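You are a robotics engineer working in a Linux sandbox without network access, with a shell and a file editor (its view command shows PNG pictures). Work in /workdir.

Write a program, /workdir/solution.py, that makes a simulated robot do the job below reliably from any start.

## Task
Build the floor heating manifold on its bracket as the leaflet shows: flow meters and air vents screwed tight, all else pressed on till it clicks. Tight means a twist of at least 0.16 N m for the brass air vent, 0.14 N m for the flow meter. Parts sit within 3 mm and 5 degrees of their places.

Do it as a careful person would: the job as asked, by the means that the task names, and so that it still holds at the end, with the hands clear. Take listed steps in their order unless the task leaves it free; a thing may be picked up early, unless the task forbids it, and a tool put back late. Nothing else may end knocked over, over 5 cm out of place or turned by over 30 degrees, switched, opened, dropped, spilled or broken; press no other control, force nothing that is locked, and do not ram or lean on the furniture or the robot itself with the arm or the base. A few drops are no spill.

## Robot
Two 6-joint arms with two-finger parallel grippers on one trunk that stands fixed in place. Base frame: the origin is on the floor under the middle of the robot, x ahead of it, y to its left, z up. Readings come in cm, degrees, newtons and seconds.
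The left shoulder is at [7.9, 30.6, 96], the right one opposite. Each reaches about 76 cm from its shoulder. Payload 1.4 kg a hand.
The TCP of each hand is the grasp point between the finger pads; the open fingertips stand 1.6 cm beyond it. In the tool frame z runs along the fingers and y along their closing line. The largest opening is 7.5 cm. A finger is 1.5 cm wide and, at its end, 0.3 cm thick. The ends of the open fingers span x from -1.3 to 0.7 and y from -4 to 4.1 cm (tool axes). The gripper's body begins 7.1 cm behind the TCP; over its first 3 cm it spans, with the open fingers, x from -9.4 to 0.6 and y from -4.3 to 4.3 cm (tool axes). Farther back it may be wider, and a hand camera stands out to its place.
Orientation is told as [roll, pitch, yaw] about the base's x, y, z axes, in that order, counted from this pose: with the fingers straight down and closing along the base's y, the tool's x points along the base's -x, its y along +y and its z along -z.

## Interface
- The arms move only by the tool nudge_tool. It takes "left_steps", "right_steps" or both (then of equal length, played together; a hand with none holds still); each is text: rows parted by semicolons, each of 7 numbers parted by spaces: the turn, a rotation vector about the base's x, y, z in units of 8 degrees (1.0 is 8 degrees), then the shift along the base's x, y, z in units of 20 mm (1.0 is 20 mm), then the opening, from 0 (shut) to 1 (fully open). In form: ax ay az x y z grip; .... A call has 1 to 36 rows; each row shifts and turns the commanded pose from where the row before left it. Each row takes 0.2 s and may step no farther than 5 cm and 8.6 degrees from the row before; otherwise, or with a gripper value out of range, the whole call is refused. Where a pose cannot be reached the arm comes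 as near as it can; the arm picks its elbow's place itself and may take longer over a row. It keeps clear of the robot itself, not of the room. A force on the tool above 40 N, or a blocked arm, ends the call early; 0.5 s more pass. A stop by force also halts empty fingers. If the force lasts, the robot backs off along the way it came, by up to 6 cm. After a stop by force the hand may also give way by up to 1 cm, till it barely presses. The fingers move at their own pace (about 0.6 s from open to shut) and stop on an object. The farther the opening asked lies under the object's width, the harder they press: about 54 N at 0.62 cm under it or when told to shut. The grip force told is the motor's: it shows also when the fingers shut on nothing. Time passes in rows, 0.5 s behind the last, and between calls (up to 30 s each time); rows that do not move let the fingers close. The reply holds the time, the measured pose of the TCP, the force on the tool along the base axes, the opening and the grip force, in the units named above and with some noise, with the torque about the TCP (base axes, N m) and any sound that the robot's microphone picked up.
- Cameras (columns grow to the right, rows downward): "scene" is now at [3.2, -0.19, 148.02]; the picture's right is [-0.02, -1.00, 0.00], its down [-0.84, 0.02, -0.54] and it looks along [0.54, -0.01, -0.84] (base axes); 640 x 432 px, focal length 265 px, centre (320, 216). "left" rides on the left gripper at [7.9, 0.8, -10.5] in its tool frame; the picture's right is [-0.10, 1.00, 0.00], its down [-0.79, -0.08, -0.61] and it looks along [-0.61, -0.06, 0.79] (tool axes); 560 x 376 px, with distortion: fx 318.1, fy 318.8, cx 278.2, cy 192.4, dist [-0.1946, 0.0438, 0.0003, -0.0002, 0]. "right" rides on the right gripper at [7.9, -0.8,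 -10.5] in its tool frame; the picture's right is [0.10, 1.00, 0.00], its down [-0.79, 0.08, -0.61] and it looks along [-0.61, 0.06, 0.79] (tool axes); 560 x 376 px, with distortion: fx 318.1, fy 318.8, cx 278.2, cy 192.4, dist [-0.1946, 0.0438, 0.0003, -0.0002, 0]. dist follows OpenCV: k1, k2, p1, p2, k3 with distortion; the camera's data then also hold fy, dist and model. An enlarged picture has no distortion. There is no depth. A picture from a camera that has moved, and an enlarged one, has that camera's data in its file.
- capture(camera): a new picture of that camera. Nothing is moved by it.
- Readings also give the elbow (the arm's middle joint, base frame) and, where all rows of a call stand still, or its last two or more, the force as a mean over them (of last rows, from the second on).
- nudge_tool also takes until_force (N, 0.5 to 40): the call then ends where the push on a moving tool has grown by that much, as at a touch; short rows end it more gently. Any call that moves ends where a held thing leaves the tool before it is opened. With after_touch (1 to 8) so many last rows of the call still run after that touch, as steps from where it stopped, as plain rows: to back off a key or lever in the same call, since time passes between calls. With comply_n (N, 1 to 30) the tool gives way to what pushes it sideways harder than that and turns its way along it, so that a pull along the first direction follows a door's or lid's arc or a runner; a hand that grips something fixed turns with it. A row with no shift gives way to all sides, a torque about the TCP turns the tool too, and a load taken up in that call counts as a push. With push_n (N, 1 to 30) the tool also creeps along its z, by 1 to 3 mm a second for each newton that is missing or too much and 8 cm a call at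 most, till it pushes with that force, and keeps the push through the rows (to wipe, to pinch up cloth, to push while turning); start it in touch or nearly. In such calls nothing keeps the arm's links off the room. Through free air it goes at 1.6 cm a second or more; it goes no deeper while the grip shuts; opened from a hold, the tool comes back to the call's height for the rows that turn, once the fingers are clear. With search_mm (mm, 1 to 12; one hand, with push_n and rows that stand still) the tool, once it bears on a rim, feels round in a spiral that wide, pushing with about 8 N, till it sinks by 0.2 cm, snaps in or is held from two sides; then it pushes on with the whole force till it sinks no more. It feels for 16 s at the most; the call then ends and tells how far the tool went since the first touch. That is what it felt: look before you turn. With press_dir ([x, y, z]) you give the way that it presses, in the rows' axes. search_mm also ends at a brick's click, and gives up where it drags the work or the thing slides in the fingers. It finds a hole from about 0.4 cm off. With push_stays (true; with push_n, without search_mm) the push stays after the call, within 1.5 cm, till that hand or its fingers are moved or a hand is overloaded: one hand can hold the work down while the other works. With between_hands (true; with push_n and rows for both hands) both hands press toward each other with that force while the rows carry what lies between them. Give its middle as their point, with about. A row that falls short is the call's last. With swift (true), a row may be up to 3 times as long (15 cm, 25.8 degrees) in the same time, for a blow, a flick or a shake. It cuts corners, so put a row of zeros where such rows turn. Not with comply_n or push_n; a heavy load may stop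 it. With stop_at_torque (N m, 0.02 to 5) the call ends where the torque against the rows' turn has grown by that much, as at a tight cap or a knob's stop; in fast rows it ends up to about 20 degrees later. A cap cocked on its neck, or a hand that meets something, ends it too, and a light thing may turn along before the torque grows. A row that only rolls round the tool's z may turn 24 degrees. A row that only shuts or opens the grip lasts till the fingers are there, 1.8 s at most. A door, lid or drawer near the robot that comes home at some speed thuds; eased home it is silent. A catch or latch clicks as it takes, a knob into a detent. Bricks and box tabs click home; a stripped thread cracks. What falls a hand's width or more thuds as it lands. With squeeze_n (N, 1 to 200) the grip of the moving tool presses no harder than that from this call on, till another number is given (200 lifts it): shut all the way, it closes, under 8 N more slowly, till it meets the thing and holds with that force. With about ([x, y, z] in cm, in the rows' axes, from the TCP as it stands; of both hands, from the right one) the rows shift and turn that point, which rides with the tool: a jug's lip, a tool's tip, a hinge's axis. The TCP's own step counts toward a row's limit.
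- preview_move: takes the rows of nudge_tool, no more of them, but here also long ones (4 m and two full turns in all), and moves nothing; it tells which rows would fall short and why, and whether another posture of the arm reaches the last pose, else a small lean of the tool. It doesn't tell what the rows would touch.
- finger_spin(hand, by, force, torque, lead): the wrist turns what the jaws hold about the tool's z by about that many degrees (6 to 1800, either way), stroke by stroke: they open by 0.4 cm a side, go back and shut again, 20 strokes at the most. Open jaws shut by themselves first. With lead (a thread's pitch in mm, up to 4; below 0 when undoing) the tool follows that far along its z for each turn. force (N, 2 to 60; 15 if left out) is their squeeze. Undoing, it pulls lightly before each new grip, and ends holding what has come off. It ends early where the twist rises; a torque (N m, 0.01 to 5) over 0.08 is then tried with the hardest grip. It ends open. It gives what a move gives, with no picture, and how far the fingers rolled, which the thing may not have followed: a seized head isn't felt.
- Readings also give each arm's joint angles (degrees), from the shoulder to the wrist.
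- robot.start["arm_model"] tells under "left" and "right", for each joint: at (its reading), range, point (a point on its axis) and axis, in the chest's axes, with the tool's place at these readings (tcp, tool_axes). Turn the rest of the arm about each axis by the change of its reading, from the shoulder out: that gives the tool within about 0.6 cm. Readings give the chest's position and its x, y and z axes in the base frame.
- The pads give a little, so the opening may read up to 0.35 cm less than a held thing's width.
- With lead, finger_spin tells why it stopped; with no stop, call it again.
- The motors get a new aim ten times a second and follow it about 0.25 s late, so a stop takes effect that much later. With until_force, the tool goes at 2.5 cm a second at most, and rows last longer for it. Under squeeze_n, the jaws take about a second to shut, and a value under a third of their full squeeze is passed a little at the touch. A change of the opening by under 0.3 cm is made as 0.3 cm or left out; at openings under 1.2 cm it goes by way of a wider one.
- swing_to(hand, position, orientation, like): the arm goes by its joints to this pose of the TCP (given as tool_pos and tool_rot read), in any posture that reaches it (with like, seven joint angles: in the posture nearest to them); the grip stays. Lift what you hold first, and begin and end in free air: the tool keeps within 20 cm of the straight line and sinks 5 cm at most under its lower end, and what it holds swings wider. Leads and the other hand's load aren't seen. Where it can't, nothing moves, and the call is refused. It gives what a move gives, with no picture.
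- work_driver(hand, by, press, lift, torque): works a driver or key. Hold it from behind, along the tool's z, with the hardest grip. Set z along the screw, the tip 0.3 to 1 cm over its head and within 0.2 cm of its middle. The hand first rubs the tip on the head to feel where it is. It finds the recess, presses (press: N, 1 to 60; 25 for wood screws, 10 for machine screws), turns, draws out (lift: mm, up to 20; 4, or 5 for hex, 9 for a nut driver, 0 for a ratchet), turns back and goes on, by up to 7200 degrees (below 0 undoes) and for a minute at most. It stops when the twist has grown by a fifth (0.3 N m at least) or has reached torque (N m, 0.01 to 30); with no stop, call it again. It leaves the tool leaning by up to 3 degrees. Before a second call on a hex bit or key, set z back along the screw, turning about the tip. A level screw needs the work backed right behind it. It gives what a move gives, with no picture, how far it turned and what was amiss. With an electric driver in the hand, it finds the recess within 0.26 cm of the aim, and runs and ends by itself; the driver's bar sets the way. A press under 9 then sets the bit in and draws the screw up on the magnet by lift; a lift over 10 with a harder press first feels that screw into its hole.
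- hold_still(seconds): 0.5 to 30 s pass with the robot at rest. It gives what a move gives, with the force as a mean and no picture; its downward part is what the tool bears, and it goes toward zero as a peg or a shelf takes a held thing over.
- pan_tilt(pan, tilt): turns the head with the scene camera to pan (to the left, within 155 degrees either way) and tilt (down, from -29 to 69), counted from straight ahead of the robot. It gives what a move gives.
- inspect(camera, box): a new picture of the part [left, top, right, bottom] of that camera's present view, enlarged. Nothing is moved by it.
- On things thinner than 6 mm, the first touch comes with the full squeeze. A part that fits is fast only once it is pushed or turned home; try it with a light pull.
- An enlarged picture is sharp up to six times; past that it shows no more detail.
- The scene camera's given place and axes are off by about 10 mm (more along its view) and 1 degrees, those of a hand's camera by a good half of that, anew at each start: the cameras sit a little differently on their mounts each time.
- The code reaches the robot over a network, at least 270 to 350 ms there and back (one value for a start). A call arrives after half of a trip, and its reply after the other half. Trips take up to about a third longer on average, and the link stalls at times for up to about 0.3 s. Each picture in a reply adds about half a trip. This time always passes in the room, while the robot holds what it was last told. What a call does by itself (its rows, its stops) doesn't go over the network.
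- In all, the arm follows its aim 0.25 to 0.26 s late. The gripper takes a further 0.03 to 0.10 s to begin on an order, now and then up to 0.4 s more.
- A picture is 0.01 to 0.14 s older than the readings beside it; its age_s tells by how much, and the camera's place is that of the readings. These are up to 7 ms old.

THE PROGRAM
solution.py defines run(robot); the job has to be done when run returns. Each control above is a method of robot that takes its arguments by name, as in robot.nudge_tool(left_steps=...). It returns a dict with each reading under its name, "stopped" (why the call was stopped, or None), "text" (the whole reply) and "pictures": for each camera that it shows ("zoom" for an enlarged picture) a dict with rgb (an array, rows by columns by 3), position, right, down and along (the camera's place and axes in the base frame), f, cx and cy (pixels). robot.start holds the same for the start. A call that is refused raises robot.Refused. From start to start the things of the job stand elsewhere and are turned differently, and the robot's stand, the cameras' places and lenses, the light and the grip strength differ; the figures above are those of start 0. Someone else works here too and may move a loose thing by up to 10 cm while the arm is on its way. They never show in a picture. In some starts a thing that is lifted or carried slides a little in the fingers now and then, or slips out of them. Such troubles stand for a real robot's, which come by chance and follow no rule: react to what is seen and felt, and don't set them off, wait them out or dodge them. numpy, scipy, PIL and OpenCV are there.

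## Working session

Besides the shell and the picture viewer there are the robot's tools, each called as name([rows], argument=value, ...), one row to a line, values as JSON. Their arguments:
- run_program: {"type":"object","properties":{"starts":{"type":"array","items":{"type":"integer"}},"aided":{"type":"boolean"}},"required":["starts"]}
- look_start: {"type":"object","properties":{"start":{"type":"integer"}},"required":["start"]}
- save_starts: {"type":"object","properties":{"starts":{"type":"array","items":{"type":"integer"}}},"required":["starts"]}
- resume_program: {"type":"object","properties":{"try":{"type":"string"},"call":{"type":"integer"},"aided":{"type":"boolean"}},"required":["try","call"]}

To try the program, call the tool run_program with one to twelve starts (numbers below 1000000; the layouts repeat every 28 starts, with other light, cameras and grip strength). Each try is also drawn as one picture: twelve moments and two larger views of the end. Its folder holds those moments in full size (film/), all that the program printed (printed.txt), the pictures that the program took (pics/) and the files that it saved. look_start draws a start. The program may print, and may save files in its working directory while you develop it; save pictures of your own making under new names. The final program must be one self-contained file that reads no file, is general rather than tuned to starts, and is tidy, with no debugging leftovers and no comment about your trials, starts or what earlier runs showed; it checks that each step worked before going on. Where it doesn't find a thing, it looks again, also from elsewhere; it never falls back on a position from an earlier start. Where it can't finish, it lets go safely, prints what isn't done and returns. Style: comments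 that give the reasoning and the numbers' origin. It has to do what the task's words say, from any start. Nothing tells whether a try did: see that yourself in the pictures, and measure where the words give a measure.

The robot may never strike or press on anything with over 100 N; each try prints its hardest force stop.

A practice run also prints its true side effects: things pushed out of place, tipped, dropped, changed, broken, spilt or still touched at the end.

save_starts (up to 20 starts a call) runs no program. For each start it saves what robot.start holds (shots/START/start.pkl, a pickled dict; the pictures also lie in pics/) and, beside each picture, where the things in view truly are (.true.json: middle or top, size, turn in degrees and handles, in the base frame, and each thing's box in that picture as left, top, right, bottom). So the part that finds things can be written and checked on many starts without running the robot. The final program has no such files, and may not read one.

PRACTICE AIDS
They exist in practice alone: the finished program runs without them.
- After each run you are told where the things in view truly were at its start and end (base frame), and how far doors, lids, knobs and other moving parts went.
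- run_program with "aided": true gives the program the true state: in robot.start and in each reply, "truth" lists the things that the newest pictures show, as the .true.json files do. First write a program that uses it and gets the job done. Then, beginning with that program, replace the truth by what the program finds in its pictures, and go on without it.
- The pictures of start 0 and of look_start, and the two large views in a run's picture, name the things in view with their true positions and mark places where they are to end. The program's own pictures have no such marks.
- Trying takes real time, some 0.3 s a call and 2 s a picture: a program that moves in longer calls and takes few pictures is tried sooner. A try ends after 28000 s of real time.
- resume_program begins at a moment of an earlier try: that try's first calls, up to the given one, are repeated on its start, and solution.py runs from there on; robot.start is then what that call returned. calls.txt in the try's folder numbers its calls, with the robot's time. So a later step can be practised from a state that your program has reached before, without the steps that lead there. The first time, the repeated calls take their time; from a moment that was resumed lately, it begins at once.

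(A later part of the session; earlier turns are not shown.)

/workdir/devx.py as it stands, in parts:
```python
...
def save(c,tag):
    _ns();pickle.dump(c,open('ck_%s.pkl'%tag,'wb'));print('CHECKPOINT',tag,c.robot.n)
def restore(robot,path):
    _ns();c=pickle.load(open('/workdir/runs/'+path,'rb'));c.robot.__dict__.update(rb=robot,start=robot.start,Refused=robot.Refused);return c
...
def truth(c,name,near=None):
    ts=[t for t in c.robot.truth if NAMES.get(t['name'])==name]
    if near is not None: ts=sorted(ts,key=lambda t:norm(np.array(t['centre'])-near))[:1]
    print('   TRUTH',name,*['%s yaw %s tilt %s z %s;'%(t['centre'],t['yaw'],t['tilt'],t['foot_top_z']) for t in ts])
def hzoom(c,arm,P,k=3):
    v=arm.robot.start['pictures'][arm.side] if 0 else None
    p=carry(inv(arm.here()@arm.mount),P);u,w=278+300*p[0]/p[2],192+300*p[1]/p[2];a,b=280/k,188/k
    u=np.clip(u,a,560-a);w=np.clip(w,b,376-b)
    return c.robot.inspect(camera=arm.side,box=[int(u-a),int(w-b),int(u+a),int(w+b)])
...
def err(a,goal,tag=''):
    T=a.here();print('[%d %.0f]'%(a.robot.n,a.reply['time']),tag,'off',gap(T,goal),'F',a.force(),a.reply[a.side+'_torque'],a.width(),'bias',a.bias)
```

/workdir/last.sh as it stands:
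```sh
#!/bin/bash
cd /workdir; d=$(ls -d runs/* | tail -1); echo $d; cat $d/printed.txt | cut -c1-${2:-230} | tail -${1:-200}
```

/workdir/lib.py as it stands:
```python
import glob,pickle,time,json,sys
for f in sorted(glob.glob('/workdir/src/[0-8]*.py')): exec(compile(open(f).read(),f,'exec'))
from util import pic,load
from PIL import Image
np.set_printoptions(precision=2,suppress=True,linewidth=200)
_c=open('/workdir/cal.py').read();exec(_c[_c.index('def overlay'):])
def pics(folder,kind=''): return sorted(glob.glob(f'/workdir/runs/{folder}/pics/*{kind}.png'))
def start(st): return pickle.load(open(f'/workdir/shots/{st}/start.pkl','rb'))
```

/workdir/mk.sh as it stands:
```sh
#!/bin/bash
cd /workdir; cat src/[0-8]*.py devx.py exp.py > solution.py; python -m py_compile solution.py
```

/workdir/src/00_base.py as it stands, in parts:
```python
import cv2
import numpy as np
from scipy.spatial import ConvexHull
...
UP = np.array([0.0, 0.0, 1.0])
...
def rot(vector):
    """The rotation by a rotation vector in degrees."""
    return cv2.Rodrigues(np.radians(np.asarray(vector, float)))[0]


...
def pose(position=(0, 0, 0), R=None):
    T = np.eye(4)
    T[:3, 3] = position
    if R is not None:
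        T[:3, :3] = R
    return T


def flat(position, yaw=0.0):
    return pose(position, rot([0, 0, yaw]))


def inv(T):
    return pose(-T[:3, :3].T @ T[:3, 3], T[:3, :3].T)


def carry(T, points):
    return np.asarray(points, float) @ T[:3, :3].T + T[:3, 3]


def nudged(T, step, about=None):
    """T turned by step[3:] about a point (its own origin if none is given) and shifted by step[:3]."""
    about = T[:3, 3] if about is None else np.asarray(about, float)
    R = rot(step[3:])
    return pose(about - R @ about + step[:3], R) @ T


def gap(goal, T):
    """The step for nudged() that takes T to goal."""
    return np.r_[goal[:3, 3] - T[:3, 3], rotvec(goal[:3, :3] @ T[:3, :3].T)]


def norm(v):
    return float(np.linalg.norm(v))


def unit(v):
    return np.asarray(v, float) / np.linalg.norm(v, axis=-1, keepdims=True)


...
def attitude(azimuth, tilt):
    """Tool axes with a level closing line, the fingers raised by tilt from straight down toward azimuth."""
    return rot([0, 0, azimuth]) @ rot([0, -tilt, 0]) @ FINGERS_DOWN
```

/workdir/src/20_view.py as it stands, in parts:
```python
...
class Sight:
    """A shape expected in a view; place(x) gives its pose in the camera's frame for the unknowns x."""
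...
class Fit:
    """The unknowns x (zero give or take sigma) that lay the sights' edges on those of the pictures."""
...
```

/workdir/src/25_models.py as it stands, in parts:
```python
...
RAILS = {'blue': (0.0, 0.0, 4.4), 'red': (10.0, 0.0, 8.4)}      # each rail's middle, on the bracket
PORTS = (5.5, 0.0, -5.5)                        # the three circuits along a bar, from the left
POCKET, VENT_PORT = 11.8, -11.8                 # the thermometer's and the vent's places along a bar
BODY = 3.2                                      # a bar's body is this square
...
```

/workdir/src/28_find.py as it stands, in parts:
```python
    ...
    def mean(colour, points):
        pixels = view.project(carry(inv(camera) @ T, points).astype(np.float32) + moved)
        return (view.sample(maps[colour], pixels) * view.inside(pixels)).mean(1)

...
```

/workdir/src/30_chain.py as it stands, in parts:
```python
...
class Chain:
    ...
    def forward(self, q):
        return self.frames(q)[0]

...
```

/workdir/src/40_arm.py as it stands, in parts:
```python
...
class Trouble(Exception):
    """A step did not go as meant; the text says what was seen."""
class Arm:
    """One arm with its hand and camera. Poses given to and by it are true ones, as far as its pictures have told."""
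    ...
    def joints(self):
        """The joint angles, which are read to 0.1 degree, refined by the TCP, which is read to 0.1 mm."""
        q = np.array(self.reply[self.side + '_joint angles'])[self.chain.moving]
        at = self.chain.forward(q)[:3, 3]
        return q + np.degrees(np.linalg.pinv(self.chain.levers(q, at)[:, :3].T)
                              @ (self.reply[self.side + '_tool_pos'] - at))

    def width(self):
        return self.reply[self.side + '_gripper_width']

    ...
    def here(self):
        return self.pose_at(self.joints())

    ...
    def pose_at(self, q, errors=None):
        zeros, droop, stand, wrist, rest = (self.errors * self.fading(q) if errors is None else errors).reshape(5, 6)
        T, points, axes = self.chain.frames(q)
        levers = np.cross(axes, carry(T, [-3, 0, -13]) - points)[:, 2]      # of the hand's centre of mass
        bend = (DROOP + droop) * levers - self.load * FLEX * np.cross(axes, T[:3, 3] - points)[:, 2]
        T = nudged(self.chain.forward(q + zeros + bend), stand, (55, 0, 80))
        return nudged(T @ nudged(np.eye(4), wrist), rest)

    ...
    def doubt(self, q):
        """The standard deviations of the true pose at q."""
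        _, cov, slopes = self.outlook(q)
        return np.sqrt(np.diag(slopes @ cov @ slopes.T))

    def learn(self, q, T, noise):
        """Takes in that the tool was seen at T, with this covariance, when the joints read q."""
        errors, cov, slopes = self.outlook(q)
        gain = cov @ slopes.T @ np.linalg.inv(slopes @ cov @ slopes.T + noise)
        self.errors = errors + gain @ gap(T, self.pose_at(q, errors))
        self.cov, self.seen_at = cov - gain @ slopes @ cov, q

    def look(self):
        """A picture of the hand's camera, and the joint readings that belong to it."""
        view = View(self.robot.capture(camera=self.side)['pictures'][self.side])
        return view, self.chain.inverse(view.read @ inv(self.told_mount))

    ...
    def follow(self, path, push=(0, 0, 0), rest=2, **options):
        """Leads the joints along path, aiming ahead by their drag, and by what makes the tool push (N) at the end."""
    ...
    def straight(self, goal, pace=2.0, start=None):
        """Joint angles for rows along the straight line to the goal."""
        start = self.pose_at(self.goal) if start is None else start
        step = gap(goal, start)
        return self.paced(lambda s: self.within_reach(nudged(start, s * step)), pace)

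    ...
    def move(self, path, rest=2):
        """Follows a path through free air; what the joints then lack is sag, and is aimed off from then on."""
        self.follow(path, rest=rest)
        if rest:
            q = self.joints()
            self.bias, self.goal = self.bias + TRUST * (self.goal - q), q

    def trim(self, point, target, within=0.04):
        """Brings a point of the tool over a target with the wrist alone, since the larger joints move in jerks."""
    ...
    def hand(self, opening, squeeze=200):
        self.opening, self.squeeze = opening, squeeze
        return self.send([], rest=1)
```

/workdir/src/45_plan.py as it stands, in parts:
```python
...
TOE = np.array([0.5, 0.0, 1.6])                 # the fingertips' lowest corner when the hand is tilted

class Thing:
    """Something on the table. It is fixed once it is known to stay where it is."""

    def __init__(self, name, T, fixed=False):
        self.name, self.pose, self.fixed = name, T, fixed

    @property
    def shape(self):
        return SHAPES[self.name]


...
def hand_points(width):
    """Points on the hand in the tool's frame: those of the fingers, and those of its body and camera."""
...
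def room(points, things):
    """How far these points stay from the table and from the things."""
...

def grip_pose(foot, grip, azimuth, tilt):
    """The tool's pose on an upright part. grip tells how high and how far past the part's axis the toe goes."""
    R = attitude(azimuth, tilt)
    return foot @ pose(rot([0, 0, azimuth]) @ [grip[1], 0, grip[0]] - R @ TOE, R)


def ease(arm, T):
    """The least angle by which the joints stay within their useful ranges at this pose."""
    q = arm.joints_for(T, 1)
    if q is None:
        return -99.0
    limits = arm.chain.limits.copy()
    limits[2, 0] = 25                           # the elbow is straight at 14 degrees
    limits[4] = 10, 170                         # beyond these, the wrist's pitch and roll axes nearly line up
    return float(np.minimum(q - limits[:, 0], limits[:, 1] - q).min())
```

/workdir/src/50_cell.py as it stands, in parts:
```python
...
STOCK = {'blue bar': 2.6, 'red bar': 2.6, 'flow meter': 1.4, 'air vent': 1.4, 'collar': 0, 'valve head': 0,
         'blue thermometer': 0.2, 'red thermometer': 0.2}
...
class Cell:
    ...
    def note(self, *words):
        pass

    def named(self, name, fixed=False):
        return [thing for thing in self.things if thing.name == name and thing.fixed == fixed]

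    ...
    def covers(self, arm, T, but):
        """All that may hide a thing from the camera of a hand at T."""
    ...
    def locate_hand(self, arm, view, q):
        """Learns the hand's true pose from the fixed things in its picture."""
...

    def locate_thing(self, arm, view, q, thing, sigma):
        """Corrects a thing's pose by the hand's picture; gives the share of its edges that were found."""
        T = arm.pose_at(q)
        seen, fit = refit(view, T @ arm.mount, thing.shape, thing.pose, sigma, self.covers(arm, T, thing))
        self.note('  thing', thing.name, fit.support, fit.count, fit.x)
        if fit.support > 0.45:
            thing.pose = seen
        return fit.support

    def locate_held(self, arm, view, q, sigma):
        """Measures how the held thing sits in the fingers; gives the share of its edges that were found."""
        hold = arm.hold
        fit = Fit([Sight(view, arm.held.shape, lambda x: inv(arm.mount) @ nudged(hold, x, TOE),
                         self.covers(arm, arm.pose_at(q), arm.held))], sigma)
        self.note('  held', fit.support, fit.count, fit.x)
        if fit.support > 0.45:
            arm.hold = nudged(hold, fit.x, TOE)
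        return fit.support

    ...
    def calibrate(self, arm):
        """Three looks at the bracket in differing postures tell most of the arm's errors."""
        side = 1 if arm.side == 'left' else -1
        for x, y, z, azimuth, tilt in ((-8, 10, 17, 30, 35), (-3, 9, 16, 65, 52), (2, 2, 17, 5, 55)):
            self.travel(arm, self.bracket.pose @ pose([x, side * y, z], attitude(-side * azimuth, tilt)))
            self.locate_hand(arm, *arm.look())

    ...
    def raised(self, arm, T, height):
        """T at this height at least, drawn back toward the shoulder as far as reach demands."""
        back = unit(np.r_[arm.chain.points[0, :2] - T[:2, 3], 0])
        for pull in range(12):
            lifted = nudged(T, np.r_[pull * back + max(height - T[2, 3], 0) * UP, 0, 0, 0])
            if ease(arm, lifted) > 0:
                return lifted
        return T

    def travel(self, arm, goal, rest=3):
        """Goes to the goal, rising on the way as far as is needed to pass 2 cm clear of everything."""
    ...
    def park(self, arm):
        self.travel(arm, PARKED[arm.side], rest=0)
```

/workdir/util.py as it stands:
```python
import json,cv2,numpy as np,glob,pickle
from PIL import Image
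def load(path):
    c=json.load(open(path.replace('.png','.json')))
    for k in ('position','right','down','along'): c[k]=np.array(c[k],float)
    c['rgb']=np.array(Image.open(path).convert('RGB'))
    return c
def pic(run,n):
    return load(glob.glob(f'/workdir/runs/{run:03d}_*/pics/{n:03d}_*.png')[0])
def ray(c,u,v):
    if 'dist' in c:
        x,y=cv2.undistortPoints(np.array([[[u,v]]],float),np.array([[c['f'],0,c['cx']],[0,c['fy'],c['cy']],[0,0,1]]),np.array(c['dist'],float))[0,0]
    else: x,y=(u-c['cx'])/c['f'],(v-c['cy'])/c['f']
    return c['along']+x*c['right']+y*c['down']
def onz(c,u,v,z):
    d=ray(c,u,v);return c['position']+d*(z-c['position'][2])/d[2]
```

```bash
cd /workdir && cat > t9.py <<'EOF'
from lib import *
class RB: start=start(0)
A={s:Arm(RB,s) for s in('left','right')}
TIL=np.arange(20,81,5);AZ=np.arange(-90,91,7.5)
def fmap(arm,foot,grip,rise,things,w):
    f,b=hand_points(w);out=[]
    for t in TIL:
        row=''
        for az in AZ:
            T=grip_pose(foot,grip,az,t);e=min(ease(arm,nudged(T,[0,0,h,0,0,0])) for h in(0,rise))
            if e<0: row+='.';continue
            r=min(room(carry(T,b),things)-.5,room(carry(T,f),things)*3)
            row+='x' if r<0 else 'o' if r<.7 else str(min(9,int(e/3)))
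        out.append(row)
    return out
def side(maps,titles):
    print('   '+' '.join(t[:25].ljust(25) for t in titles))
    for i,t in enumerate(TIL): print(t,*[m[i] for m in maps])
for bx,by in ((54.5,0.5),(54.5,-8)):
    B=flat([bx,by,74]);th=[Thing('bracket',B)]+[Thing(k+' bar',B@pose(RAILS[k])) for k in RAILS]
    P=lambda c,y,z:B@pose(RAILS[c])@pose([0,y,z])
    R=A['right'];L=A['left']
    M=[Thing('flow meter',P('red',y,BODY)) for y in PORTS]
    V=[Thing('air vent',P(c,VENT_PORT,BODY)) for c in RAILS]
    H=[Thing('valve head',P('blue',y,BODY+.4)) for y in PORTS]
    print(bx,by)
    side([fmap(R,P('red',5.5,BODY),(1.1,.3),2.5,th,3.6),fmap(R,P('red',-5.5,BODY),(1.1,.3),2.5,th+M[:2],3.6),fmap(R,P('red',VENT_PORT,BODY),(2.4,.3),2.5,th+M,4.3),fmap(R,P('blue',VENT_PORT,BODY),(2.4,.3),2.5,th+M+V[1:],4.3),
      fmap(R,P('red',5.5,BODY+2.6),(.3,.3),5,th+M[1:]+V,4.3)],['meter L','meter R','vent red','vent blue','collar L'])
    side([fmap(L,P('red',5.5,BODY+2.6),(.3,.3),5,th+M[1:]+V,4.3),fmap(R,P('blue',5.5,BODY+.4),(2.2,.3),3,th+M+V,5),fmap(R,P('blue',-5.5,BODY+.4),(2.2,.3),3,th+M+V+H[:2],5),fmap(R,P('red',POCKET,BODY+.1),(2.25,.2),3,th+M+V+H,5),fmap(R,P('blue',POCKET,BODY+.1),(2.25,.2),3,th+M+V+H,5),fmap(L,P('red',POCKET,BODY+.1),(2.25,.2),3,th+M+V+H,5)],['collar L (left)','head L','head R','thermo red','thermo blue','thermo red (left)'])
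for st in range(18):
    tr=json.load(open(f'shots/{st}/pics/000_scene.true.json'))['things']
    print(st,[(t['name'].split()[-1][:3],t['centre'][:2]) for t in tr if t['name'].split()[-1] in('meter','thermometer')])
EOF
python t9.py
```

```text
54.5 0.5
   meter L                   meter R                   vent red                  vent blue                 collar L                 
20 ......................... ......................... ......................... ......034567888888776542. .........................
25 ......................... ......................... ......................... .....14689999999999999763 .........................
30 ......................... ......................... ......................... .....36999999999999999985 .........................
35 ......................... ......................... ......................... .....48999999999999999996 .........................
40 ......................... ......................... ...........0345542....... .....59999999999999999998 .........................
45 ......................... ............3567653...... ..........5799999973..... .....69999999999999999999 .........................
50 ......................... ..........26999999973.... .........699999999995.... .....69999999999999999999 .........................
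55 ..............24443...... .........1799999999983... ........69999999999994... .....68999999999999999998 .........................
60 ............0589ooooo.... .........7999999999997... .......399999999999998... .....67899999999999999876 .............1567oxx.....
65 ...........069oooxxxxo... ........ooo99999o999995.. .......oo99999999999994.. .....55689999999999999765 ............37999oxxx....
70 ...........699oxxxxxxox.. ........xxo999oxxxxo997.. .......xxoo999999999975.. .....33469999999999998643 ...........3899ooxxxxx...
75 ..........xoooxxxxxxxxx.. .......xxxxoooxxxxxx9864. ......xxxxoooo999999964.. .....12358999998999997421 ..........ooooooxxxxxxx..
80 ..........xxxxxxxxxxxxxx. .......xxxxxxxxxxxxxo852. ......xxxxxxoooo99998531. .....00247986555567896310 ..........xxooxxxxxxxxxx.
   collar L (left)           head L                    head R                    thermo red                thermo blue               thermo red (left)        
20 ......................... ......................... ......................... ......................... ......................... .........................
25 ......................... ......................... ..........oo56777o6643... ......................... ......................... .........................
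30 ......................... ......................... ........oooo999999999863. ......................... ......................... .........................
35 ......................... ..............1344431.... .......oxxxo9999999999972 ......................... ......................... .........................
40 ......................... ............36899999862.. .......xxxoo9999999999995 ......................... ......................... .......3566542...........
45 .......13331............. ...........58999999999ox. .......xxxo99999999999998 ......................... ..............1oxxxo4o... .....47999999861.........
50 .....368999863........... ..........499999999999xxx ......xxxxo999999o9999999 ......................... .............58oxxxxoxx.. ....5999999999972........
55 ....58999999995.......... ..........899999999999oxx ......xxxxo99999oxxo99999 ......................... ............599oxxxxxxxx. ...49999999999ooo........
60 ...4999999999995......... .........4999999999999xxx ......xxxx999999oxxxooooo ......................... ...........49999xxxxxxxxx ...89999999999oxxx.......
65 ..199999999999992........ .........689999999999oxxx ......xxxx999999oxxxxxxoo ...............xxxxx..... ...........79999xxxxxxxxx ..48999999999oxxxx.......
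70 ..6999oooo99999oo........ .........579999999999oxxx ......xxxx999999oxxxxxxxx .............oxxxxxxx.... ..........389999xxxxxxxxx ..57999999999oxxxxx......
75 .058oxxxxxooooooxx....... ........1368999999999oxxx ......xxxx899999oxxxxxxxx .............oxxxxxxxx... ..........579999xxxxxxxxx ..46899999999oxxxxx......
80 .257xxxxxxxxooxxxx....... ........0257999999999oxxx ......xxxx899876oxxxxxxxx ............oxxxxxxxxxx.. ..........369999xxxxxxxxx .1358999oooooxxxxxx......
54.5 -8
   meter L                   meter R                   vent red                  vent blue                 collar L                 
20 ......................... ......................... ......................... .023567899999999999998653 .........................
25 ......................... ......................... ......................... ..14689999999999999999864 .........................
30 ......................... ......................... ......................... ..14799999999999999999974 .........................
35 ......................... ..............0.......... ...........234431........ ..14799999999999999999985 .........................
40 ......................... ..........257788753...... ........05789999863...... ..04899999999999999999995 .........................
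45 .............03432....... .........589999999961.... .......o799999999995..... ...4999999999999999999995 .........................
50 ...........158999975..... ........5999999999996.... ......xo9999999999995.... ...4999999999999999999995 ............04566xx......
55 ..........379999999960... .......499999999999995... ......x999999999999992... ...3889999999999999999984 ...........479999xxxx....
60 .........1899999oooooo... .......oo99999999999990.. ......x999999999999996... ...2678999999999999998764 ..........4999999oxxxx...
65 .........o9999oooxxxxox.. ......xxooo99999o999985.. .....xxoo9999999999987... ...o556899999999999986553 .........39999999oxxxx...
70 ........xxo999oxxxxxxox.. ......xxxxo999oxxxxo975.. .....xxxxoo999999999752.. ....335799999999999975331 .........o99999ooxxxxxx..
75 ........xxxoooxxxxxxxxxx. ......xxxxxoooxxxxxx863.. .....xxxxxoooo999999642.. ....12358999877899986421. ........xxooooooxxxxxxxx.
80 ........xxxxxxxxxxxxxxxx. ......xxxxxxxxxxxxxxo520. .....xxxxxxxoooo9998531.. ....00247865444456885200. ........xxxxooxxxxxxxxxx.
   collar L (left)           head L                    head R                    thermo red                thermo blue               thermo red (left)        
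20 ......................... ......................... .....13567oo9999oooo76531 ......................... ......................... .........................
25 ......................... ............023444320.... ....0367oooo99999o9999763 ......................... ......................... .........................
30 ......................... ..........3678999998753.. ....157ooooo9999999999975 ......................... ................010...... .........................
35 ......................... .........589999999999974. ....269oxxxo9999999999996 ......................... ............2578888753... .........................
40 ......................... ........489999999999999o3 ....27xxxxoo9999999999997 ......................... ...........5899oooo998ox. .........................
45 ......................... .......079999999999999oxx ....2oxxxxo99999999999997 ......................... ..........59999oxxxo9oxxx .......24431.............
50 ......................... .......399999999999999xxx ....xxxxxxo999999o9999998 ......................... .........399999oxxxxoxxxx .....479999863...........
55 .....0456642............. .......599999999999999oxx ....xxxxxxo99999oxxo99998 .............2oooxxx..... .........699999oxxxxxxxxx ....6999999998o..........
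60 ....479999985............ .......789999999999999xxx ....xxxxxx999999oxxxooooo ............58oxxxxxx.... .........8999999xxxxxxxxx ...69999999999ox.........
65 ...48999999995........... .......56899999999999oxxx .....xxxxx999999oxxxxxxoo ...........59oxxxxxxxx... ........37899999xxxxxxxxx ..49999999999oxx.........
70 ..2899oooo99994.......... .......34699999999999oxxx .....xxxxx999999oxxxxxxxx ..........399oxxxxxxxxx.. ........45799999xxxxxxxxx ..79999999999oxxx........
75 ..79oxxxxxoooooo......... .......23589999999999oxxx .....xxxxx999988oxxxxxxxx ..........799oxxxxxxxxx.. ........24699999xxxxxxxxx .369999999999oxxx........
80 .479xxxxxxxxooxx......... .......02479998777899oxxx .....xxxxx976555oxxxxxxxx .........ooooxxxxxxxxxxx. ........13589999xxxxxxxxx .3589999oooooxxxxx.......
0 [('met', [68.7, -28.8]), ('met', [68.0, -34.7]), ('met', [67.2, -40.7]), ('the', [56.2, -27.3]), ('the', [54.8, -39.2])]
1 [('met', [65.4, -30.2]), ('met', [65.8, -36.1]), ('met', [66.2, -42.1]), ('the', [52.9, -31.0]), ('the', [53.7, -43.0])]
2 [('met', [67.2, -21.6]), ('met', [67.1, -27.6]), ('met', [67.0, -33.6]), ('the', [54.7, -21.4]), ('the', [54.5, -33.4])]
3 [('met', [59.1, -31.5]), ('met', [60.7, -37.3]), ('met', [62.2, -43.0]), ('the', [47.0, -34.7]), ('the', [50.2, -46.3])]
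4 [('met', [67.7, -27.3]), ('met', [67.7, -33.3]), ('met', [67.7, -39.3]), ('the', [55.2, -27.2]), ('the', [55.2, -39.2])]
5 [('met', [64.8, -25.0]), ('met', [65.7, -31.0]), ('met', [66.6, -36.9]), ('the', [52.4, -26.9]), ('the', [54.2, -38.8])]
6 [('met', [68.9, -24.3]), ('met', [68.5, -30.3]), ('met', [68.0, -36.3]), ('the', [56.5, -23.4]), ('the', [55.5, -35.3])]
7 [('met', [66.2, -32.8]), ('met', [64.6, -38.6]), ('met', [63.1, -44.4]), ('the', [54.1, -29.7]), ('the', [51.0, -41.3])]
8 [('met', [66.3, -24.1]), ('met', [65.7, -30.1]), ('met', [65.1, -36.1]), ('the', [53.9, -22.9]), ('the', [52.7, -34.9])]
9 [('met', [63.5, -22.8]), ('met', [64.8, -28.6]), ('met', [66.0, -34.5]), ('the', [51.3, -25.4]), ('the', [53.8, -37.1])]
10 [('met', [64.4, -25.8]), ('met', [66.5, -31.4]), ('met', [68.7, -37.0]), ('the', [52.7, -30.3]), ('the', [57.0, -41.5])]
11 [('met', [58.6, -26.8]), ('met', [58.2, -32.8]), ('met', [57.9, -38.7]), ('the', [46.1, -26.0]), ('the', [45.4, -37.9])]
12 [('met', [65.9, -25.8]), ('met', [66.2, -31.8]), ('met', [66.4, -37.8]), ('the', [53.4, -26.3]), ('the', [53.9, -38.3])]
13 [('met', [67.1, -28.8]), ('met', [65.9, -34.7]), ('met', [64.6, -40.6]), ('the', [54.9, -26.2]), ('the', [52.4, -38.0])]
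14 [('met', [66.5, -29.6]), ('met', [65.3, -35.5]), ('met', [64.2, -41.4]), ('the', [54.2, -27.2]), ('the', [51.9, -39.0])]
15 [('met', [64.9, -29.6]), ('met', [64.2, -35.6]), ('met', [63.5, -41.5]), ('the', [52.5, -28.2]), ('the', [51.1, -40.1])]
16 [('met', [66.5, -24.9]), ('met', [65.4, -30.8]), ('met', [64.3, -36.7]), ('the', [54.3, -22.5]), ('the', [52.0, -34.3])]
17 [('met', [62.9, -21.2]), ('met', [64.5, -27.0]), ('met', [66.0, -32.8]), ('the', [50.8, -24.5]), ('the', [54.0, -36.1])]
```

```bash
cd /workdir && python - <<'EOF'
s=open('src/00_base.py').read()
s=s.replace('''def gap(goal, T):''','''def lifted(T, height):
    return pose(height * UP) @ T


def gap(goal, T):''')
s=s.replace("import cv2\n","from collections import namedtuple\n\nimport cv2\n",1)
open('src/00_base.py','w').write(s)

s=open('src/45_plan.py').read()
old=s[s.index('def grip_pose'):s.index('def ease')]
new='''def grip_pose(foot, grip, azimuth, tilt):
    """The tool's pose on a part with this foot; the azimuth counts from the part's x."""
    R = attitude(azimuth, tilt)
    return foot @ pose(rot([0, 0, azimuth]) @ [grip.past, 0, grip.toe] - R @ TOE, R)


'''
s=s.replace(old,new)
s=s.replace('''class Thing:''','''# A way to hold a part: how high over its foot the toe goes, how far past its axis, and the part's width there.
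Grip = namedtuple('Grip', 'toe past width')
GRIPS = {
    'blue bar': [Grip(BODY + 0.55, 0.2, 2.7)],  # by the middle boss, above its hexagon: the body is out of reach
    'red bar': [Grip(BODY + 0.1, 0.1, 2.4)],
    'flow meter': [Grip(1.15, 0.3, 2.54), Grip(3.0, 0.5, 1.6), Grip(4.3, 0.5, 1.6)],
    'air vent': [Grip(2.1, 0.5, 3.24), Grip(3.2, 0.4, 3.24)],
    'collar': [Grip(0.3, 0.3, 3.2)],
    'valve head': [Grip(1.8, 0.6, 4.0), Grip(3.0, 0.5, 4.0)],
    'blue thermometer': [Grip(2.25, 0.15, 4.0)],
    'red thermometer': [Grip(2.25, 0.15, 4.0)],
}
SPARE = 1.4                                     # the fingers open this much wider than the part
TILTS, AZIMUTHS = np.arange(20, 76, 5), np.arange(-120, 121, 7.5)


class Thing:''')
s+='''

def comfort(arm, T, rise, opening, things):
    """How well the hand can be at T and up to rise above it: 1 with all wanted margins, under 0 if not at all."""
    least = min(ease(arm, lifted(T, height)) for height in (0, rise)) / 20
    if least > 0:
        fingers, body = (carry(T, points) for points in hand_points(opening))
        # The toe is meant to come within 3 mm of what the part stands on.
        least = min(least, (room(fingers + 0.4 * UP, things) - 0.2) / 0.4, (room(body, things) - 0.3) / 1.5)
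    return min(least, 1.0)


def comforts(arm, foot, grip, rise, things):
    """The comfort for each of TILTS and AZIMUTHS."""
    return np.array([[comfort(arm, grip_pose(foot, grip, azimuth, tilt), rise, grip.width + SPARE, things)
                      for azimuth in AZIMUTHS] for tilt in TILTS])
'''
open('src/45_plan.py','w').write(s)
s=open('src/50_cell.py').read()
s=s.replace('''            lifted = nudged(T, np.r_[pull * back + max(height - T[2, 3], 0) * UP, 0, 0, 0])
            if ease(arm, lifted) > 0:
                return lifted
''','''            higher = pose(pull * back + max(height - T[2, 3], 0) * UP) @ T
            if ease(arm, higher) > 0:
                return higher
''')
open('src/50_cell.py','w').write(s)
EOF
cat > t9.py <<'EOF'
from lib import *
class RB: start=start(0)
A={s:Arm(RB,s) for s in('left','right')};R=A['right']
N={'flow meter':'flow meter','brass air vent':'air vent','red thermometer':'red thermometer','blue thermometer':'blue thermometer','white valve head':'valve head','red locking collar':'collar'}
def job(st):
    tr=json.load(open(f'shots/{st}/pics/000_scene.true.json'))['things']
    th=[Thing(N[t['name']],flat(t['centre'][:2]+[74+STOCK[N[t['name']]]])) for t in tr if t['name'] in N]
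    M=[t for t in th if t.name=='flow meter'];y=[t['yaw'] for t in tr if t['name']=='flow meter'][0]+90
    mid=np.mean([m.pose[:3,3] for m in M],0);th.append(Thing('block',flat([*mid[:2],74],y)@pose([-6.3,0,0])))
    out=[]
    for m in M:
        for g in GRIPS['flow meter']:
            C=comforts(R,m.pose,g,3,[t for t in th if t is not m]).max(1)
            out.append('%d %s %.1f '%(st,m.pose[:2,3],g.toe)+''.join('.' if c<0 else str(min(9,int(c*10))) for c in C))
    return '\n'.join(' | '.join(out[i:i+3]) for i in (0,3,6))
from multiprocessing import Pool
t=time.time()
with Pool(4) as p: print('\n'.join(p.map(job,[0,3,6,10,4,2])))
print(time.time()-t)
EOF
nproc; python t9.py
```

```text
2
0 [ 68.7 -28.8] 1.1 ...496...... | 0 [ 68.7 -28.8] 3.0 ....999981.. | 0 [ 68.7 -28.8] 4.3 ....9999992.
0 [ 68.  -34.7] 1.1 ...69600.... | 0 [ 68.  -34.7] 3.0 ...49994.... | 0 [ 68.  -34.7] 4.3 ...2999966..
0 [ 67.2 -40.7] 1.1 ...7960..... | 0 [ 67.2 -40.7] 3.0 ...4999981.. | 0 [ 67.2 -40.7] 4.3 ...29999992.
3 [ 59.1 -31.5] 1.1 99999996.... | 3 [ 59.1 -31.5] 3.0 9999999991.. | 3 [ 59.1 -31.5] 4.3 99999999992.
3 [ 60.7 -37.3] 1.1 79999600.... | 3 [ 60.7 -37.3] 3.0 4999999731.. | 3 [ 60.7 -37.3] 4.3 29999999972.
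3 [ 62.2 -43. ] 1.1 .699960..... | 3 [ 62.2 -43. ] 3.0 .399999961.. | 3 [ 62.2 -43. ] 4.3 .1999999992.
6 [ 68.9 -24.3] 1.1 ...0960..... | 6 [ 68.9 -24.3] 3.0 ....999941.. | 6 [ 68.9 -24.3] 4.3 ....9999992.
6 [ 68.5 -30.3] 1.1 ...5960..... | 6 [ 68.5 -30.3] 3.0 ...19974.... | 6 [ 68.5 -30.3] 4.3 ....9999941.
6 [ 68.  -36.3] 1.1 ...6960..... | 6 [ 68.  -36.3] 3.0 ...3999981.. | 6 [ 68.  -36.3] 4.3 ...19999992.
10 [ 64.4 -25.8] 1.1 .1999996.... | 10 [ 64.4 -25.8] 3.0 ..99999991.. | 10 [ 64.4 -25.8] 4.3 ..999999992.
10 [ 66.5 -31.4] 1.1 ..39960..... | 10 [ 66.5 -31.4] 3.0 ...999971... | 10 [ 66.5 -31.4] 4.3 ...99999972.
10 [ 68.7 -37. ] 1.1 ...1960..... | 10 [ 68.7 -37. ] 3.0 ....998430.. | 10 [ 68.7 -37. ] 4.3 ....9998422.
4 [ 67.7 -27.3] 1.1 ...896...... | 4 [ 67.7 -27.3] 3.0 ...6999981.. | 4 [ 67.7 -27.3] 4.3 ...59999992.
4 [ 67.7 -33.3] 1.1 ...89600.... | 4 [ 67.7 -33.3] 3.0 ...69994.... | 4 [ 67.7 -33.3] 4.3 ...4999975..
4 [ 67.7 -39.3] 1.1 ...596...... | 4 [ 67.7 -39.3] 3.0 ...2999981.. | 4 [ 67.7 -39.3] 4.3 ...09999992.
2 [ 67.2 -21.6] 1.1 ...8960..... | 2 [ 67.2 -21.6] 3.0 ...6999971.. | 2 [ 67.2 -21.6] 4.3 ...59999992.
2 [ 67.1 -27.6] 1.1 ...9960..... | 2 [ 67.1 -27.6] 3.0 ...99994.... | 2 [ 67.1 -27.6] 4.3 ...89999960.
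2 [ 67.  -33.6] 1.1 ...9960..... | 2 [ 67.  -33.6] 3.0 ...9999991.. | 2 [ 67.  -33.6] 4.3 ...89999992.
16.78556180000305
```

```bash
cd /workdir && python - <<'EOF'
s=open('src/50_cell.py').read()
old=s[s.index('    def locate_thing'):s.index('    def locate_held')]
new='''    def locate_thing(self, arm, view, q, thing, play):
        """Learns where a loose thing stands, up to play off its noted place, and from its known height the hand's."""
        T = arm.pose_at(q)

        def slid(x):
            return nudged(thing.pose, [x[6], x[7], 0, 0, 0, x[8]])

        fit = Fit([Sight(view, thing.shape, lambda x: inv(nudged(T, x[:6]) @ arm.mount) @ slid(x), self.covers(arm, T, thing))],
                  np.r_[1.5 * arm.doubt(q), play, play, 3 * play if thing.name.endswith('bar') else 0.01])
        self.note('  thing', thing.name, fit.support, fit.count, fit.x)
        if fit.support < 0.45 or fit.count < 30:
            return False
        arm.learn(q, nudged(T, fit.x[:6]), 4 * fit.cov[:6, :6] + np.diag([0.05, 0.05, 0.03, 0.2, 0.2, 0.2]) ** 2)
        seen = arm.pose_at(q) @ inv(nudged(T, fit.x[:6])) @ slid(fit.x)
        thing.pose = pose(seen[:3, 3], slid(fit.x)[:3, :3])
        return True

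'''
s=s.replace(old,new)
open('src/50_cell.py','w').write(s)
EOF
cat > src/60_fitter.py <<'EOF'


# ---------------------------------------------------------------- taking a part and bringing it to its place

# For each part, how far over its seat it first meets its place, and its weight in N where that matters.
ENTRY = {'blue bar': 2.2, 'red bar': 2.2, 'flow meter': 0.8, 'air vent': 0.8, 'collar': 3.8, 'valve head': 1.6,
         'blue thermometer': 2.0, 'red thermometer': 2.0}
WEIGHT = {'blue bar': 5.5, 'red bar': 5.5}
STANDOFF = pose([0, 0, -5.5])                   # from here, back along the fingers, the hand first looks at a part
WRIST_TORQUE = 4.0                              # N m; much more, and the wrist lags so far that it counts as blocked

Plan = namedtuple('Plan', 'merit arm grip tilt take_azimuth set_azimuth')


class Fitter(Cell):
    """The skills that the job is made of."""

    def plan(self, thing, seat, arms):
        """The most comfortable way for one of these arms to bring the thing to the seat; None if there is none."""
        there, plans = [other for other in self.things if other is not thing] + [Thing(thing.name, seat)], []
        for arm in arms:
            for grip in GRIPS[thing.name]:
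                takes = comforts(arm, thing.pose, grip, 2.5, self.things)
                if takes.max() <= 0:
                    continue
                sets = comforts(arm, seat, grip, ENTRY[thing.name] + 1.0, there)
                if thing.name.endswith('bar'):
                    takes = sets = np.minimum(takes, sets)
                # Among equals, take the middle of what is possible.
                takes, sets = (c + 0.2 * cv2.GaussianBlur(np.clip(c, 0, 1), (0, 0), 1.5) * (c > 0) for c in (takes, sets))
                for tilt, take, put in zip(TILTS, takes, sets):
                    if min(take.max(), put.max()) > 0:
                        merit = min(take.max(), put.max()) - 0.004 * abs(tilt - 40)
                        plans.append(Plan(merit, arm, grip, tilt, AZIMUTHS[take.argmax()], AZIMUTHS[put.argmax()]))
        return max(plans, key=lambda plan: plan.merit, default=None)

    def settle(self, arm, goal, point, pace=0.8):
        """Goes straight to the goal and gets this point of the tool to within half a millimetre, sideways."""
        target = carry(goal, point)
        for _ in range(3):
            arm.move(arm.straight(goal, pace))
            arm.trim(point, target)
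            if abs(carry(arm.here(), point)[2] - target[2]) < 0.16:
                break

    def take(self, thing, plan):
        arm, grip = plan.arm, plan.grip

        def at():
            return grip_pose(thing.pose, grip, plan.take_azimuth, plan.tilt)

        arm.opening, arm.squeeze = grip.width + SPARE, 200
        self.travel(arm, at() @ STANDOFF)
        view, q = arm.look()
        if not (self.locate_thing(arm, view, q, thing, 0.4) or self.locate_thing(arm, view, q, thing, 1.2)):
            raise Trouble('the %s is not where it was' % thing.name)
        arm.move(arm.straight(lifted(at(), 1.0), 1.5), rest=3)
        if not self.locate_thing(arm, *arm.look(), thing, 0.2):
            raise Trouble('the %s is not where it was' % thing.name)
        self.settle(arm, at(), TOE)
        hold = inv(arm.here()) @ thing.pose
        arm.hand(0)
        self.note('  width', arm.width())
        if not -0.5 < arm.width() - grip.width < 0.25:
            raise Trouble('the fingers shut to %.1f cm on the %s' % (arm.width(), thing.name))
        hold[1, 3] -= carry(hold, [0, 0, grip.toe])[1]          # the fingers have centred it
        arm.held, arm.hold = thing, hold
        self.locate_held(arm, *arm.look(), [0.2, 0.05, 0.2, 1, 2, 1])
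        arm.load = WEIGHT.get(thing.name, 0.0)
        arm.move(arm.straight(lifted(arm.here(), 2.5), 1.0), rest=0)

    def align(self, arm, seat, height):
        """Brings the held part over its seat, and looks till both the part and the hand are where they should be."""
        for _ in range(4):
            self.settle(arm, lifted(seat, height) @ inv(arm.hold), arm.hold[:3, 3])
            view, q = arm.look()
            self.locate_held(arm, view, q, [0.15, 0.05, 0.15, 1, 3, 1])
            self.locate_hand(arm, view, q)
            off = gap(arm.here() @ arm.hold, lifted(seat, height))
            self.note('  off', off)
            if norm(off[:2]) < 0.15 and abs(off[2]) < 0.3 and norm(off[3:5]) < 1.2:
                break
        arm.trim(arm.hold[:3, 3], seat[:3, 3])

    def push_for(self, arm, down):
        """A push with this downward part, leant along the fingers as far as the weak wrist needs."""
        lever = arm.chain.forward(arm.goal)[:3, 2] * 0.21       # from the wrist's pitch joint to the fingertips, m
        ahead = max(0.0, (down * norm(lever[:2]) - WRIST_TORQUE) / -lever[2])
        return np.r_[ahead * unit(lever[:2]), -down]

    def release(self, arm, width):
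        arm.follow([arm.goal])
        arm.held, arm.load = None, 0.0
        arm.hand(width + SPARE)
        arm.move(arm.straight(lifted(arm.pose_at(arm.goal), 1.0), 1.0), rest=0)
        arm.move(arm.straight(arm.pose_at(arm.goal) @ STANDOFF), rest=0)
EOF
cat > exp.py <<'EOF'
def bar_job(c,name):
    L=c.arms['left'];bar=c.named(name+' bar')[0];seat=c.bracket.pose@pose(RAILS[name])
    for k in range(3):
        p=c.plan(bar,seat,[L]);print(p[0],p[2:])
        try:
            c.take(bar,p);c.travel(L,lifted(seat@inv(L.hold),3.2));break
        except Trouble as e: print(e);L.held=None;L.load=0;L.hand(5)
    c.align(L,seat,2.6);truth(c,bar.name)
    G=seat@inv(L.hold);L.follow(L.straight(lifted(G,1.0),.5));err(L,G,'in')
    L.load=0
    for f in (0,10,16,22,28,34):
        s=L.follow(L.straight(G,.5),push=c.push_for(L,f));err(L,G,'push %d'%f)
        if 'snap' in s: break
    L.look();truth(c,bar.name)
    c.release(L,p.grip.width);bar.pose,bar.fixed=seat,True;c.locate_hand(L,*L.look());truth(c,bar.name)
def run(robot):
    c=restore(robot,'014_start0/ck_cal.pkl');c.__class__=Fitter;L,R=c.arms['left'],c.arms['right'];L.load=R.load=0
    bar_job(c,'blue');save(c,'blue')
    bar_job(c,'red');c.park(L);c.calibrate(R);save(c,'bars')
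EOF
./mk.sh
```

```text
(no output)
```

resume_program(try="014_start0", call=15, aided=true)

```text
start 0: the program ran to its end; ended at 186 s after 83 calls; force stops 0; side effects: none; picture: runs/018_start0/film.png
truly, at the start (base frame, cm): red flow bar middle [49.3, 28.2, 78.3], turned 23.0 degrees; blue return bar middle [52.4, 20.8, 78.3], turned 23.0 degrees; flow meter middle [68.7, -28.8, 78.6], turned -97.0 degrees; flow meter middle [68.0, -34.7, 78.6], turned -97.0 degrees; flow meter middle [67.2, -40.7, 78.6], turned -97.0 degrees; red locking collar middle [45.2, 4.8, 74.9], turned -81.0 degrees; red locking collar middle [41.5, -7.4, 74.9], turned -108.0 degrees; red locking collar middle [44.7, -14.5, 74.9], turned -66.0 degrees; brass air vent middle [62.7, -28.1, 78.3], turned -97.0 degrees; brass air vent middle [61.3, -40.0, 78.3], turned -97.0 degrees; white valve head middle [44.8, -20.9, 76.7], turned -63.0 degrees; white valve head middle [46.9, -34.9, 76.7], turned -100.0 degrees; white valve head middle [43.7, -44.6, 76.7], turned -88.0 degrees; red thermometer middle [56.2, -27.3, 75.8], turned -97.0 degrees; blue thermometer middle [54.8, -39.2, 75.8], turned -97.0 degrees; bar rest middle [51.5, 24.8, 75.3], turned -67.0 degrees
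truly, at the end (base frame, cm): red flow bar middle [62.5, -5.7, 84.3], turned -90.0 degrees; blue return bar middle [52.5, -5.7, 80.3], turned -90.0 degrees; flow meter middle [68.7, -28.8, 78.6], turned -97.0 degrees; flow meter middle [68.0, -34.7, 78.6], turned -97.0 degrees; flow meter middle [67.2, -40.7, 78.6], turned -97.0 degrees; red locking collar middle [45.2, 4.8, 74.9], turned -81.0 degrees; red locking collar middle [41.5, -7.4, 74.9], turned -108.0 degrees; red locking collar middle [44.7, -14.5, 74.9], turned -66.0 degrees; brass air vent middle [62.7, -28.1, 78.3], turned -97.0 degrees; brass air vent middle [61.3, -40.0, 78.3], turned -97.0 degrees; white valve head middle [44.8, -20.9, 76.7], turned -63.0 degrees; white valve head middle [46.9, -34.9, 76.7], turned -100.0 degrees; white valve head middle [43.7, -44.6, 76.7], turned -88.0 degrees; red thermometer middle [56.2, -27.3, 75.8], turned -97.0 degrees; blue thermometer middle [54.8, -39.2, 75.8], turned -97.0 degrees; drilled parts block middle [61.7, -34.0, 75.1], turned -97.0 degrees
  0.12  0.09 -0.06 -0.06 -0.04]
[48 93] push 10 off [ 0.01  0.21 -0.4   0.39  0.12 -0.03] F [-2.33  1.59 14.06] [0.02, 0.0, -0.19] 2.61 bias [-0.13  0.12  0.09 -0.06 -0.06 -0.04]
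[49 94] push 16 off [-0.2   0.25 -0.63  0.88  0.59 -0.15] F [-1.55  1.83 19.46] [0.03, -0.03, -0.19] 2.61 bias [-0.13  0.12  0.09 -0.06 -0.06 -0.04]
   [50] SAID ['heard: snap']
[50 96] push 22 off [-0.36  0.56 -1.14  1.27  1.13  0.01] F [ 0.7  -0.15 23.31] [-0.08, 0.15, -0.31] 2.61 bias [-0.13  0.12  0.09 -0.06 -0.06 -0.04]
   TRUTH blue bar [52.5, -5.8, 80.3] yaw -90.0 tilt 0 z [76.7, 83.8];
[56 102]   hand 0.74 1064 [-0.2  -0.1  -0.08 -0.   -0.07 -0.07] [0.01 0.01 0.01]
   TRUTH blue bar [52.5, -5.7, 80.3] yaw -90.0 tilt 0 z [76.7, 83.8];
CHECKPOINT blue 56
0.17210031248651525 (Grip(toe=3.3000000000000003, past=0.1, width=2.4), np.int64(55), np.float64(-45.0), np.float64(-45.0))
[58 111]   thing red bar 0.68 518 [ 0.03 -0.06 -0.05 -0.48  0.12 -0.04 -0.08  0.32  0.36]
[60 114]   thing red bar 0.62 583 [-0.   -0.07  0.   -0.16  0.35  0.06  0.    0.09 -0.26]
[63 119]   width 2.55
[64 119]   held 0.65 680 [ 0.15 -0.03 -0.17 -0.6   0.01  0.41]
[79 149]   held 0.64 663 [-0.01  0.03  0.05  0.01 -0.5   0.24]
[79 149]   hand 0.72 599 [-0.05 -0.05 -0.14 -0.08 -0.19 -0.31] [0.02 0.02 0.01]
[79 149]   off [ 0.05 -0.07  0.3  -0.07 -0.75 -0.67]
   TRUTH red bar [62.5, -5.9, 87.1] yaw -90.0 tilt 0 z [83.4, 90.7];
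[82 154] in off [-0.12 -0.07  0.97  0.19 -0.02 -0.03] F [ 0.43  0.41 -4.58] [0.01, 0.06, -0.04] 2.55 bias [ 0.06 -0.22  1.05 -0.36  0.22 -0.03]
[83 156] push 0 off [ 0.01 -0.08 -0.05  0.07 -0.51  0.28] F [-1.81  2.16  8.18] [0.13, 0.05, -0.04] 2.55 bias [ 0.06 -0.22  1.05 -0.36  0.22 -0.03]
[84 158] push 10 off [-0.21  0.08 -0.58  0.58  0.27  0.36] F [-3.59  2.74 15.2 ] [0.06, -0.13, 0.0] 2.55 bias [ 0.06 -0.22  1.05 -0.36  0.22 -0.03]
   [85] SAID ['heard: snap']
[85 159] push 16 off [-0.44  0.21 -1.16  1.38  1.22  0.28] F [-4.93  2.97 20.17] [-0.04, -0.32, 0.03] 2.55 bias [ 0.06 -0.22  1.05 -0.36  0.22 -0.03]
   TRUTH red bar [62.5, -5.8, 84.3] yaw -90.0 tilt 0 z [80.7, 87.8];
[91 166]   hand 0.68 1155 [-0.12 -0.08 -0.09 -0.01  0.11  0.02] [0.01 0.01 0.01]
   TRUTH red bar [62.5, -5.7, 84.3] yaw -90.0 tilt 0 z [80.7, 87.8];
[94 177]   hand 0.78 1191 [ 0.4   0.22 -0.    2.63  1.36 -1.82] [0.02 0.01 0.02]
[96 180]   hand 0.74 1155 [-0.01  0.01  0.12  0.04 -0.13 -0.06] [0.01 0.01 0.01]
[98 185]   hand 0.73 1035 [ 0.16 -0.08 -0.1  -0.05  0.11  0.32] [0.01 0.01 0.01]
CHECKPOINT bars 98
```

```bash
cd /workdir && ./last.sh 120 | head -n 42
```

```text
runs/018_start0
0.4907883954440111 (Grip(toe=3.75, past=0.2, width=2.7), np.int64(45), np.float64(-52.5), np.float64(-52.5))
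[17 40]   thing blue bar 0.76 385 [-0.02 -0.08  0.06 -0.64 -0.2  -0.    0.06  0.41 -0.1 ]
[19 43]   thing blue bar 0.72 415 [ 0.    0.04  0.04 -0.54 -0.26 -0.03 -0.   -0.05  0.09]
[32 62]   width 2.61
[33 62]   held 0.7 409 [ 0.38 -0.   -0.26  0.04  0.39  0.41]
[40 80]   held 0.71 409 [ 0.02  0.01 -0.03 -0.11  0.01 -0.21]
[40 80]   hand 0.76 497 [ 0.14  0.09  0.    0.11 -0.12 -0.12] [0.01 0.01 0.01]
[40 80]   off [ 0.14  0.12 -0.04  0.17 -0.07  0.59]
[43 84]   held 0.72 409 [-0.   -0.    0.01 -0.07 -0.15  0.14]
[43 84]   hand 0.77 464 [ 0.05  0.14 -0.16  0.24  0.17  0.22] [0.01 0.01 0.01]
[43 84]   off [ 0.    0.06  0.06  0.4  -0.31 -0.38]
   TRUTH blue bar [52.5, -5.6, 82.8] yaw -90.0 tilt 0 z [79.2, 86.5];
[46 89] in off [ 0.08  0.02  1.1  -0.14  0.24 -0.21] F [-0.02  0.3  -4.51] [0.0, 0.0, 0.0] 2.61 bias [-0.13  0.12  0.09 -0.06 -0.06 -0.04]
[47 91] push 0 off [ 0.18  0.08 -0.02 -0.16 -0.33 -0.05] F [-1.08  0.77  4.89] [0.14, 0.0, -0.13] 2.61 bias [-0.13  0.12  0.09 -0.06 -0.06 -0.04]
[48 93] push 10 off [ 0.01  0.21 -0.4   0.39  0.12 -0.03] F [-2.33  1.59 14.06] [0.02, 0.0, -0.19] 2.61 bias [-0.13  0.12  0.09 -0.06 -0.06 -0.04]
[49 94] push 16 off [-0.2   0.25 -0.63  0.88  0.59 -0.15] F [-1.55  1.83 19.46] [0.03, -0.03, -0.19] 2.61 bias [-0.13  0.12  0.09 -0.06 -0.06 -0.04]
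   [50] SAID ['heard: snap']
[50 96] push 22 off [-0.36  0.56 -1.14  1.27  1.13  0.01] F [ 0.7  -0.15 23.31] [-0.08, 0.15, -0.31] 2.61 bias [-0.13  0.12  0.09 -0.06 -0.06 -0.04]
   TRUTH blue bar [52.5, -5.8, 80.3] yaw -90.0 tilt 0 z [76.7, 83.8];
[56 102]   hand 0.74 1064 [-0.2  -0.1  -0.08 -0.   -0.07 -0.07] [0.01 0.01 0.01]
   TRUTH blue bar [52.5, -5.7, 80.3] yaw -90.0 tilt 0 z [76.7, 83.8];
CHECKPOINT blue 56
0.17210031248651525 (Grip(toe=3.3000000000000003, past=0.1, width=2.4), np.int64(55), np.float64(-45.0), np.float64(-45.0))
[58 111]   thing red bar 0.68 518 [ 0.03 -0.06 -0.05 -0.48  0.12 -0.04 -0.08  0.32  0.36]
[60 114]   thing red bar 0.62 583 [-0.   -0.07  0.   -0.16  0.35  0.06  0.    0.09 -0.26]
[63 119]   width 2.55
[64 119]   held 0.65 680 [ 0.15 -0.03 -0.17 -0.6   0.01  0.41]
[79 149]   held 0.64 663 [-0.01  0.03  0.05  0.01 -0.5   0.24]
[79 149]   hand 0.72 599 [-0.05 -0.05 -0.14 -0.08 -0.19 -0.31] [0.02 0.02 0.01]
[79 149]   off [ 0.05 -0.07  0.3  -0.07 -0.75 -0.67]
   TRUTH red bar [62.5, -5.9, 87.1] yaw -90.0 tilt 0 z [83.4, 90.7];
[82 154] in off [-0.12 -0.07  0.97  0.19 -0.02 -0.03] F [ 0.43  0.41 -4.58] [0.01, 0.06, -0.04] 2.55 bias [ 0.06 -0.22  1.05 -0.36  0.22 -0.03]
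[83 156] push 0 off [ 0.01 -0.08 -0.05  0.07 -0.51  0.28] F [-1.81  2.16  8.18] [0.13, 0.05, -0.04] 2.55 bias [ 0.06 -0.22  1.05 -0.36  0.22 -0.03]
[84 158] push 10 off [-0.21  0.08 -0.58  0.58  0.27  0.36] F [-3.59  2.74 15.2 ] [0.06, -0.13, 0.0] 2.55 bias [ 0.06 -0.22  1.05 -0.36  0.22 -0.03]
   [85] SAID ['heard: snap']
[85 159] push 16 off [-0.44  0.21 -1.16  1.38  1.22  0.28] F [-4.93  2.97 20.17] [-0.04, -0.32, 0.03] 2.55 bias [ 0.06 -0.22  1.05 -0.36  0.22 -0.03]
   TRUTH red bar [62.5, -5.8, 84.3] yaw -90.0 tilt 0 z [80.7, 87.8];
[91 166]   hand 0.68 1155 [-0.12 -0.08 -0.09 -0.01  0.11  0.02] [0.01 0.01 0.01]
   TRUTH red bar [62.5, -5.7, 84.3] yaw -90.0 tilt 0 z [80.7, 87.8];
[94 177]   hand 0.78 1191 [ 0.4   0.22 -0.    2.63  1.36 -1.82] [0.02 0.01 0.02]
[96 180]   hand 0.74 1155 [-0.01  0.01  0.12  0.04 -0.13 -0.06] [0.01 0.01 0.01]
```

```bash
cd /workdir && cat > exp.py <<'EOF'
def logtrim():
    old=Arm.move
    def move(s,path,rest=2):
        q0=s.joints();a0=s.aim.copy();old(s,path,rest)
        if len(path)==1: print('      trim want',(path[0]-q0)[3:5],'daim',(s.aim-a0)[3:5],'got',s.joints()-q0,'lead',(s.aim-s.joints())[3:5])
    Arm.move=move
def run(robot):
    c=restore(robot,'018_start0/ck_bars.pkl');L,R=c.arms['left'],c.arms['right'];logtrim()
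    red=c.named('red bar',True)[0];seat=red.pose@pose([0,0,BODY])
    m=max(c.named('flow meter'),key=lambda t:t.pose[1,3]);GRIPS['flow meter']=GRIPS['flow meter'][:1]
    p=c.plan(m,seat,[R]);print(p[0],p[2:])
    C=comforts(R,seat,p.grip,2,c.things)[list(TILTS).index(p.tilt)];ok=AZIMUTHS[C>.2];print(ok)
    c.take(m,p);R.look();truth(c,m.name,m.pose[:3,3])
    S=seat@flat([0,0,0],ok[-1]-p.take_azimuth)
    c.travel(R,lifted(S@inv(R.hold),2.0));c.align(R,S,1.15);truth(c,m.name,seat[:3,3]);hzoom(c,R,seat[:3,3]+[0,0,2],3);save(c,'over')
    for h in (.7,.4,0):
        G=lifted(S@inv(R.hold),h);R.follow(R.straight(G,.4));err(R,G,'down %.1f'%h);R.look();truth(c,m.name,seat[:3,3])
    hzoom(c,R,seat[:3,3]+[0,0,2],3)
EOF
./mk.sh
```

```text
(no output)
```

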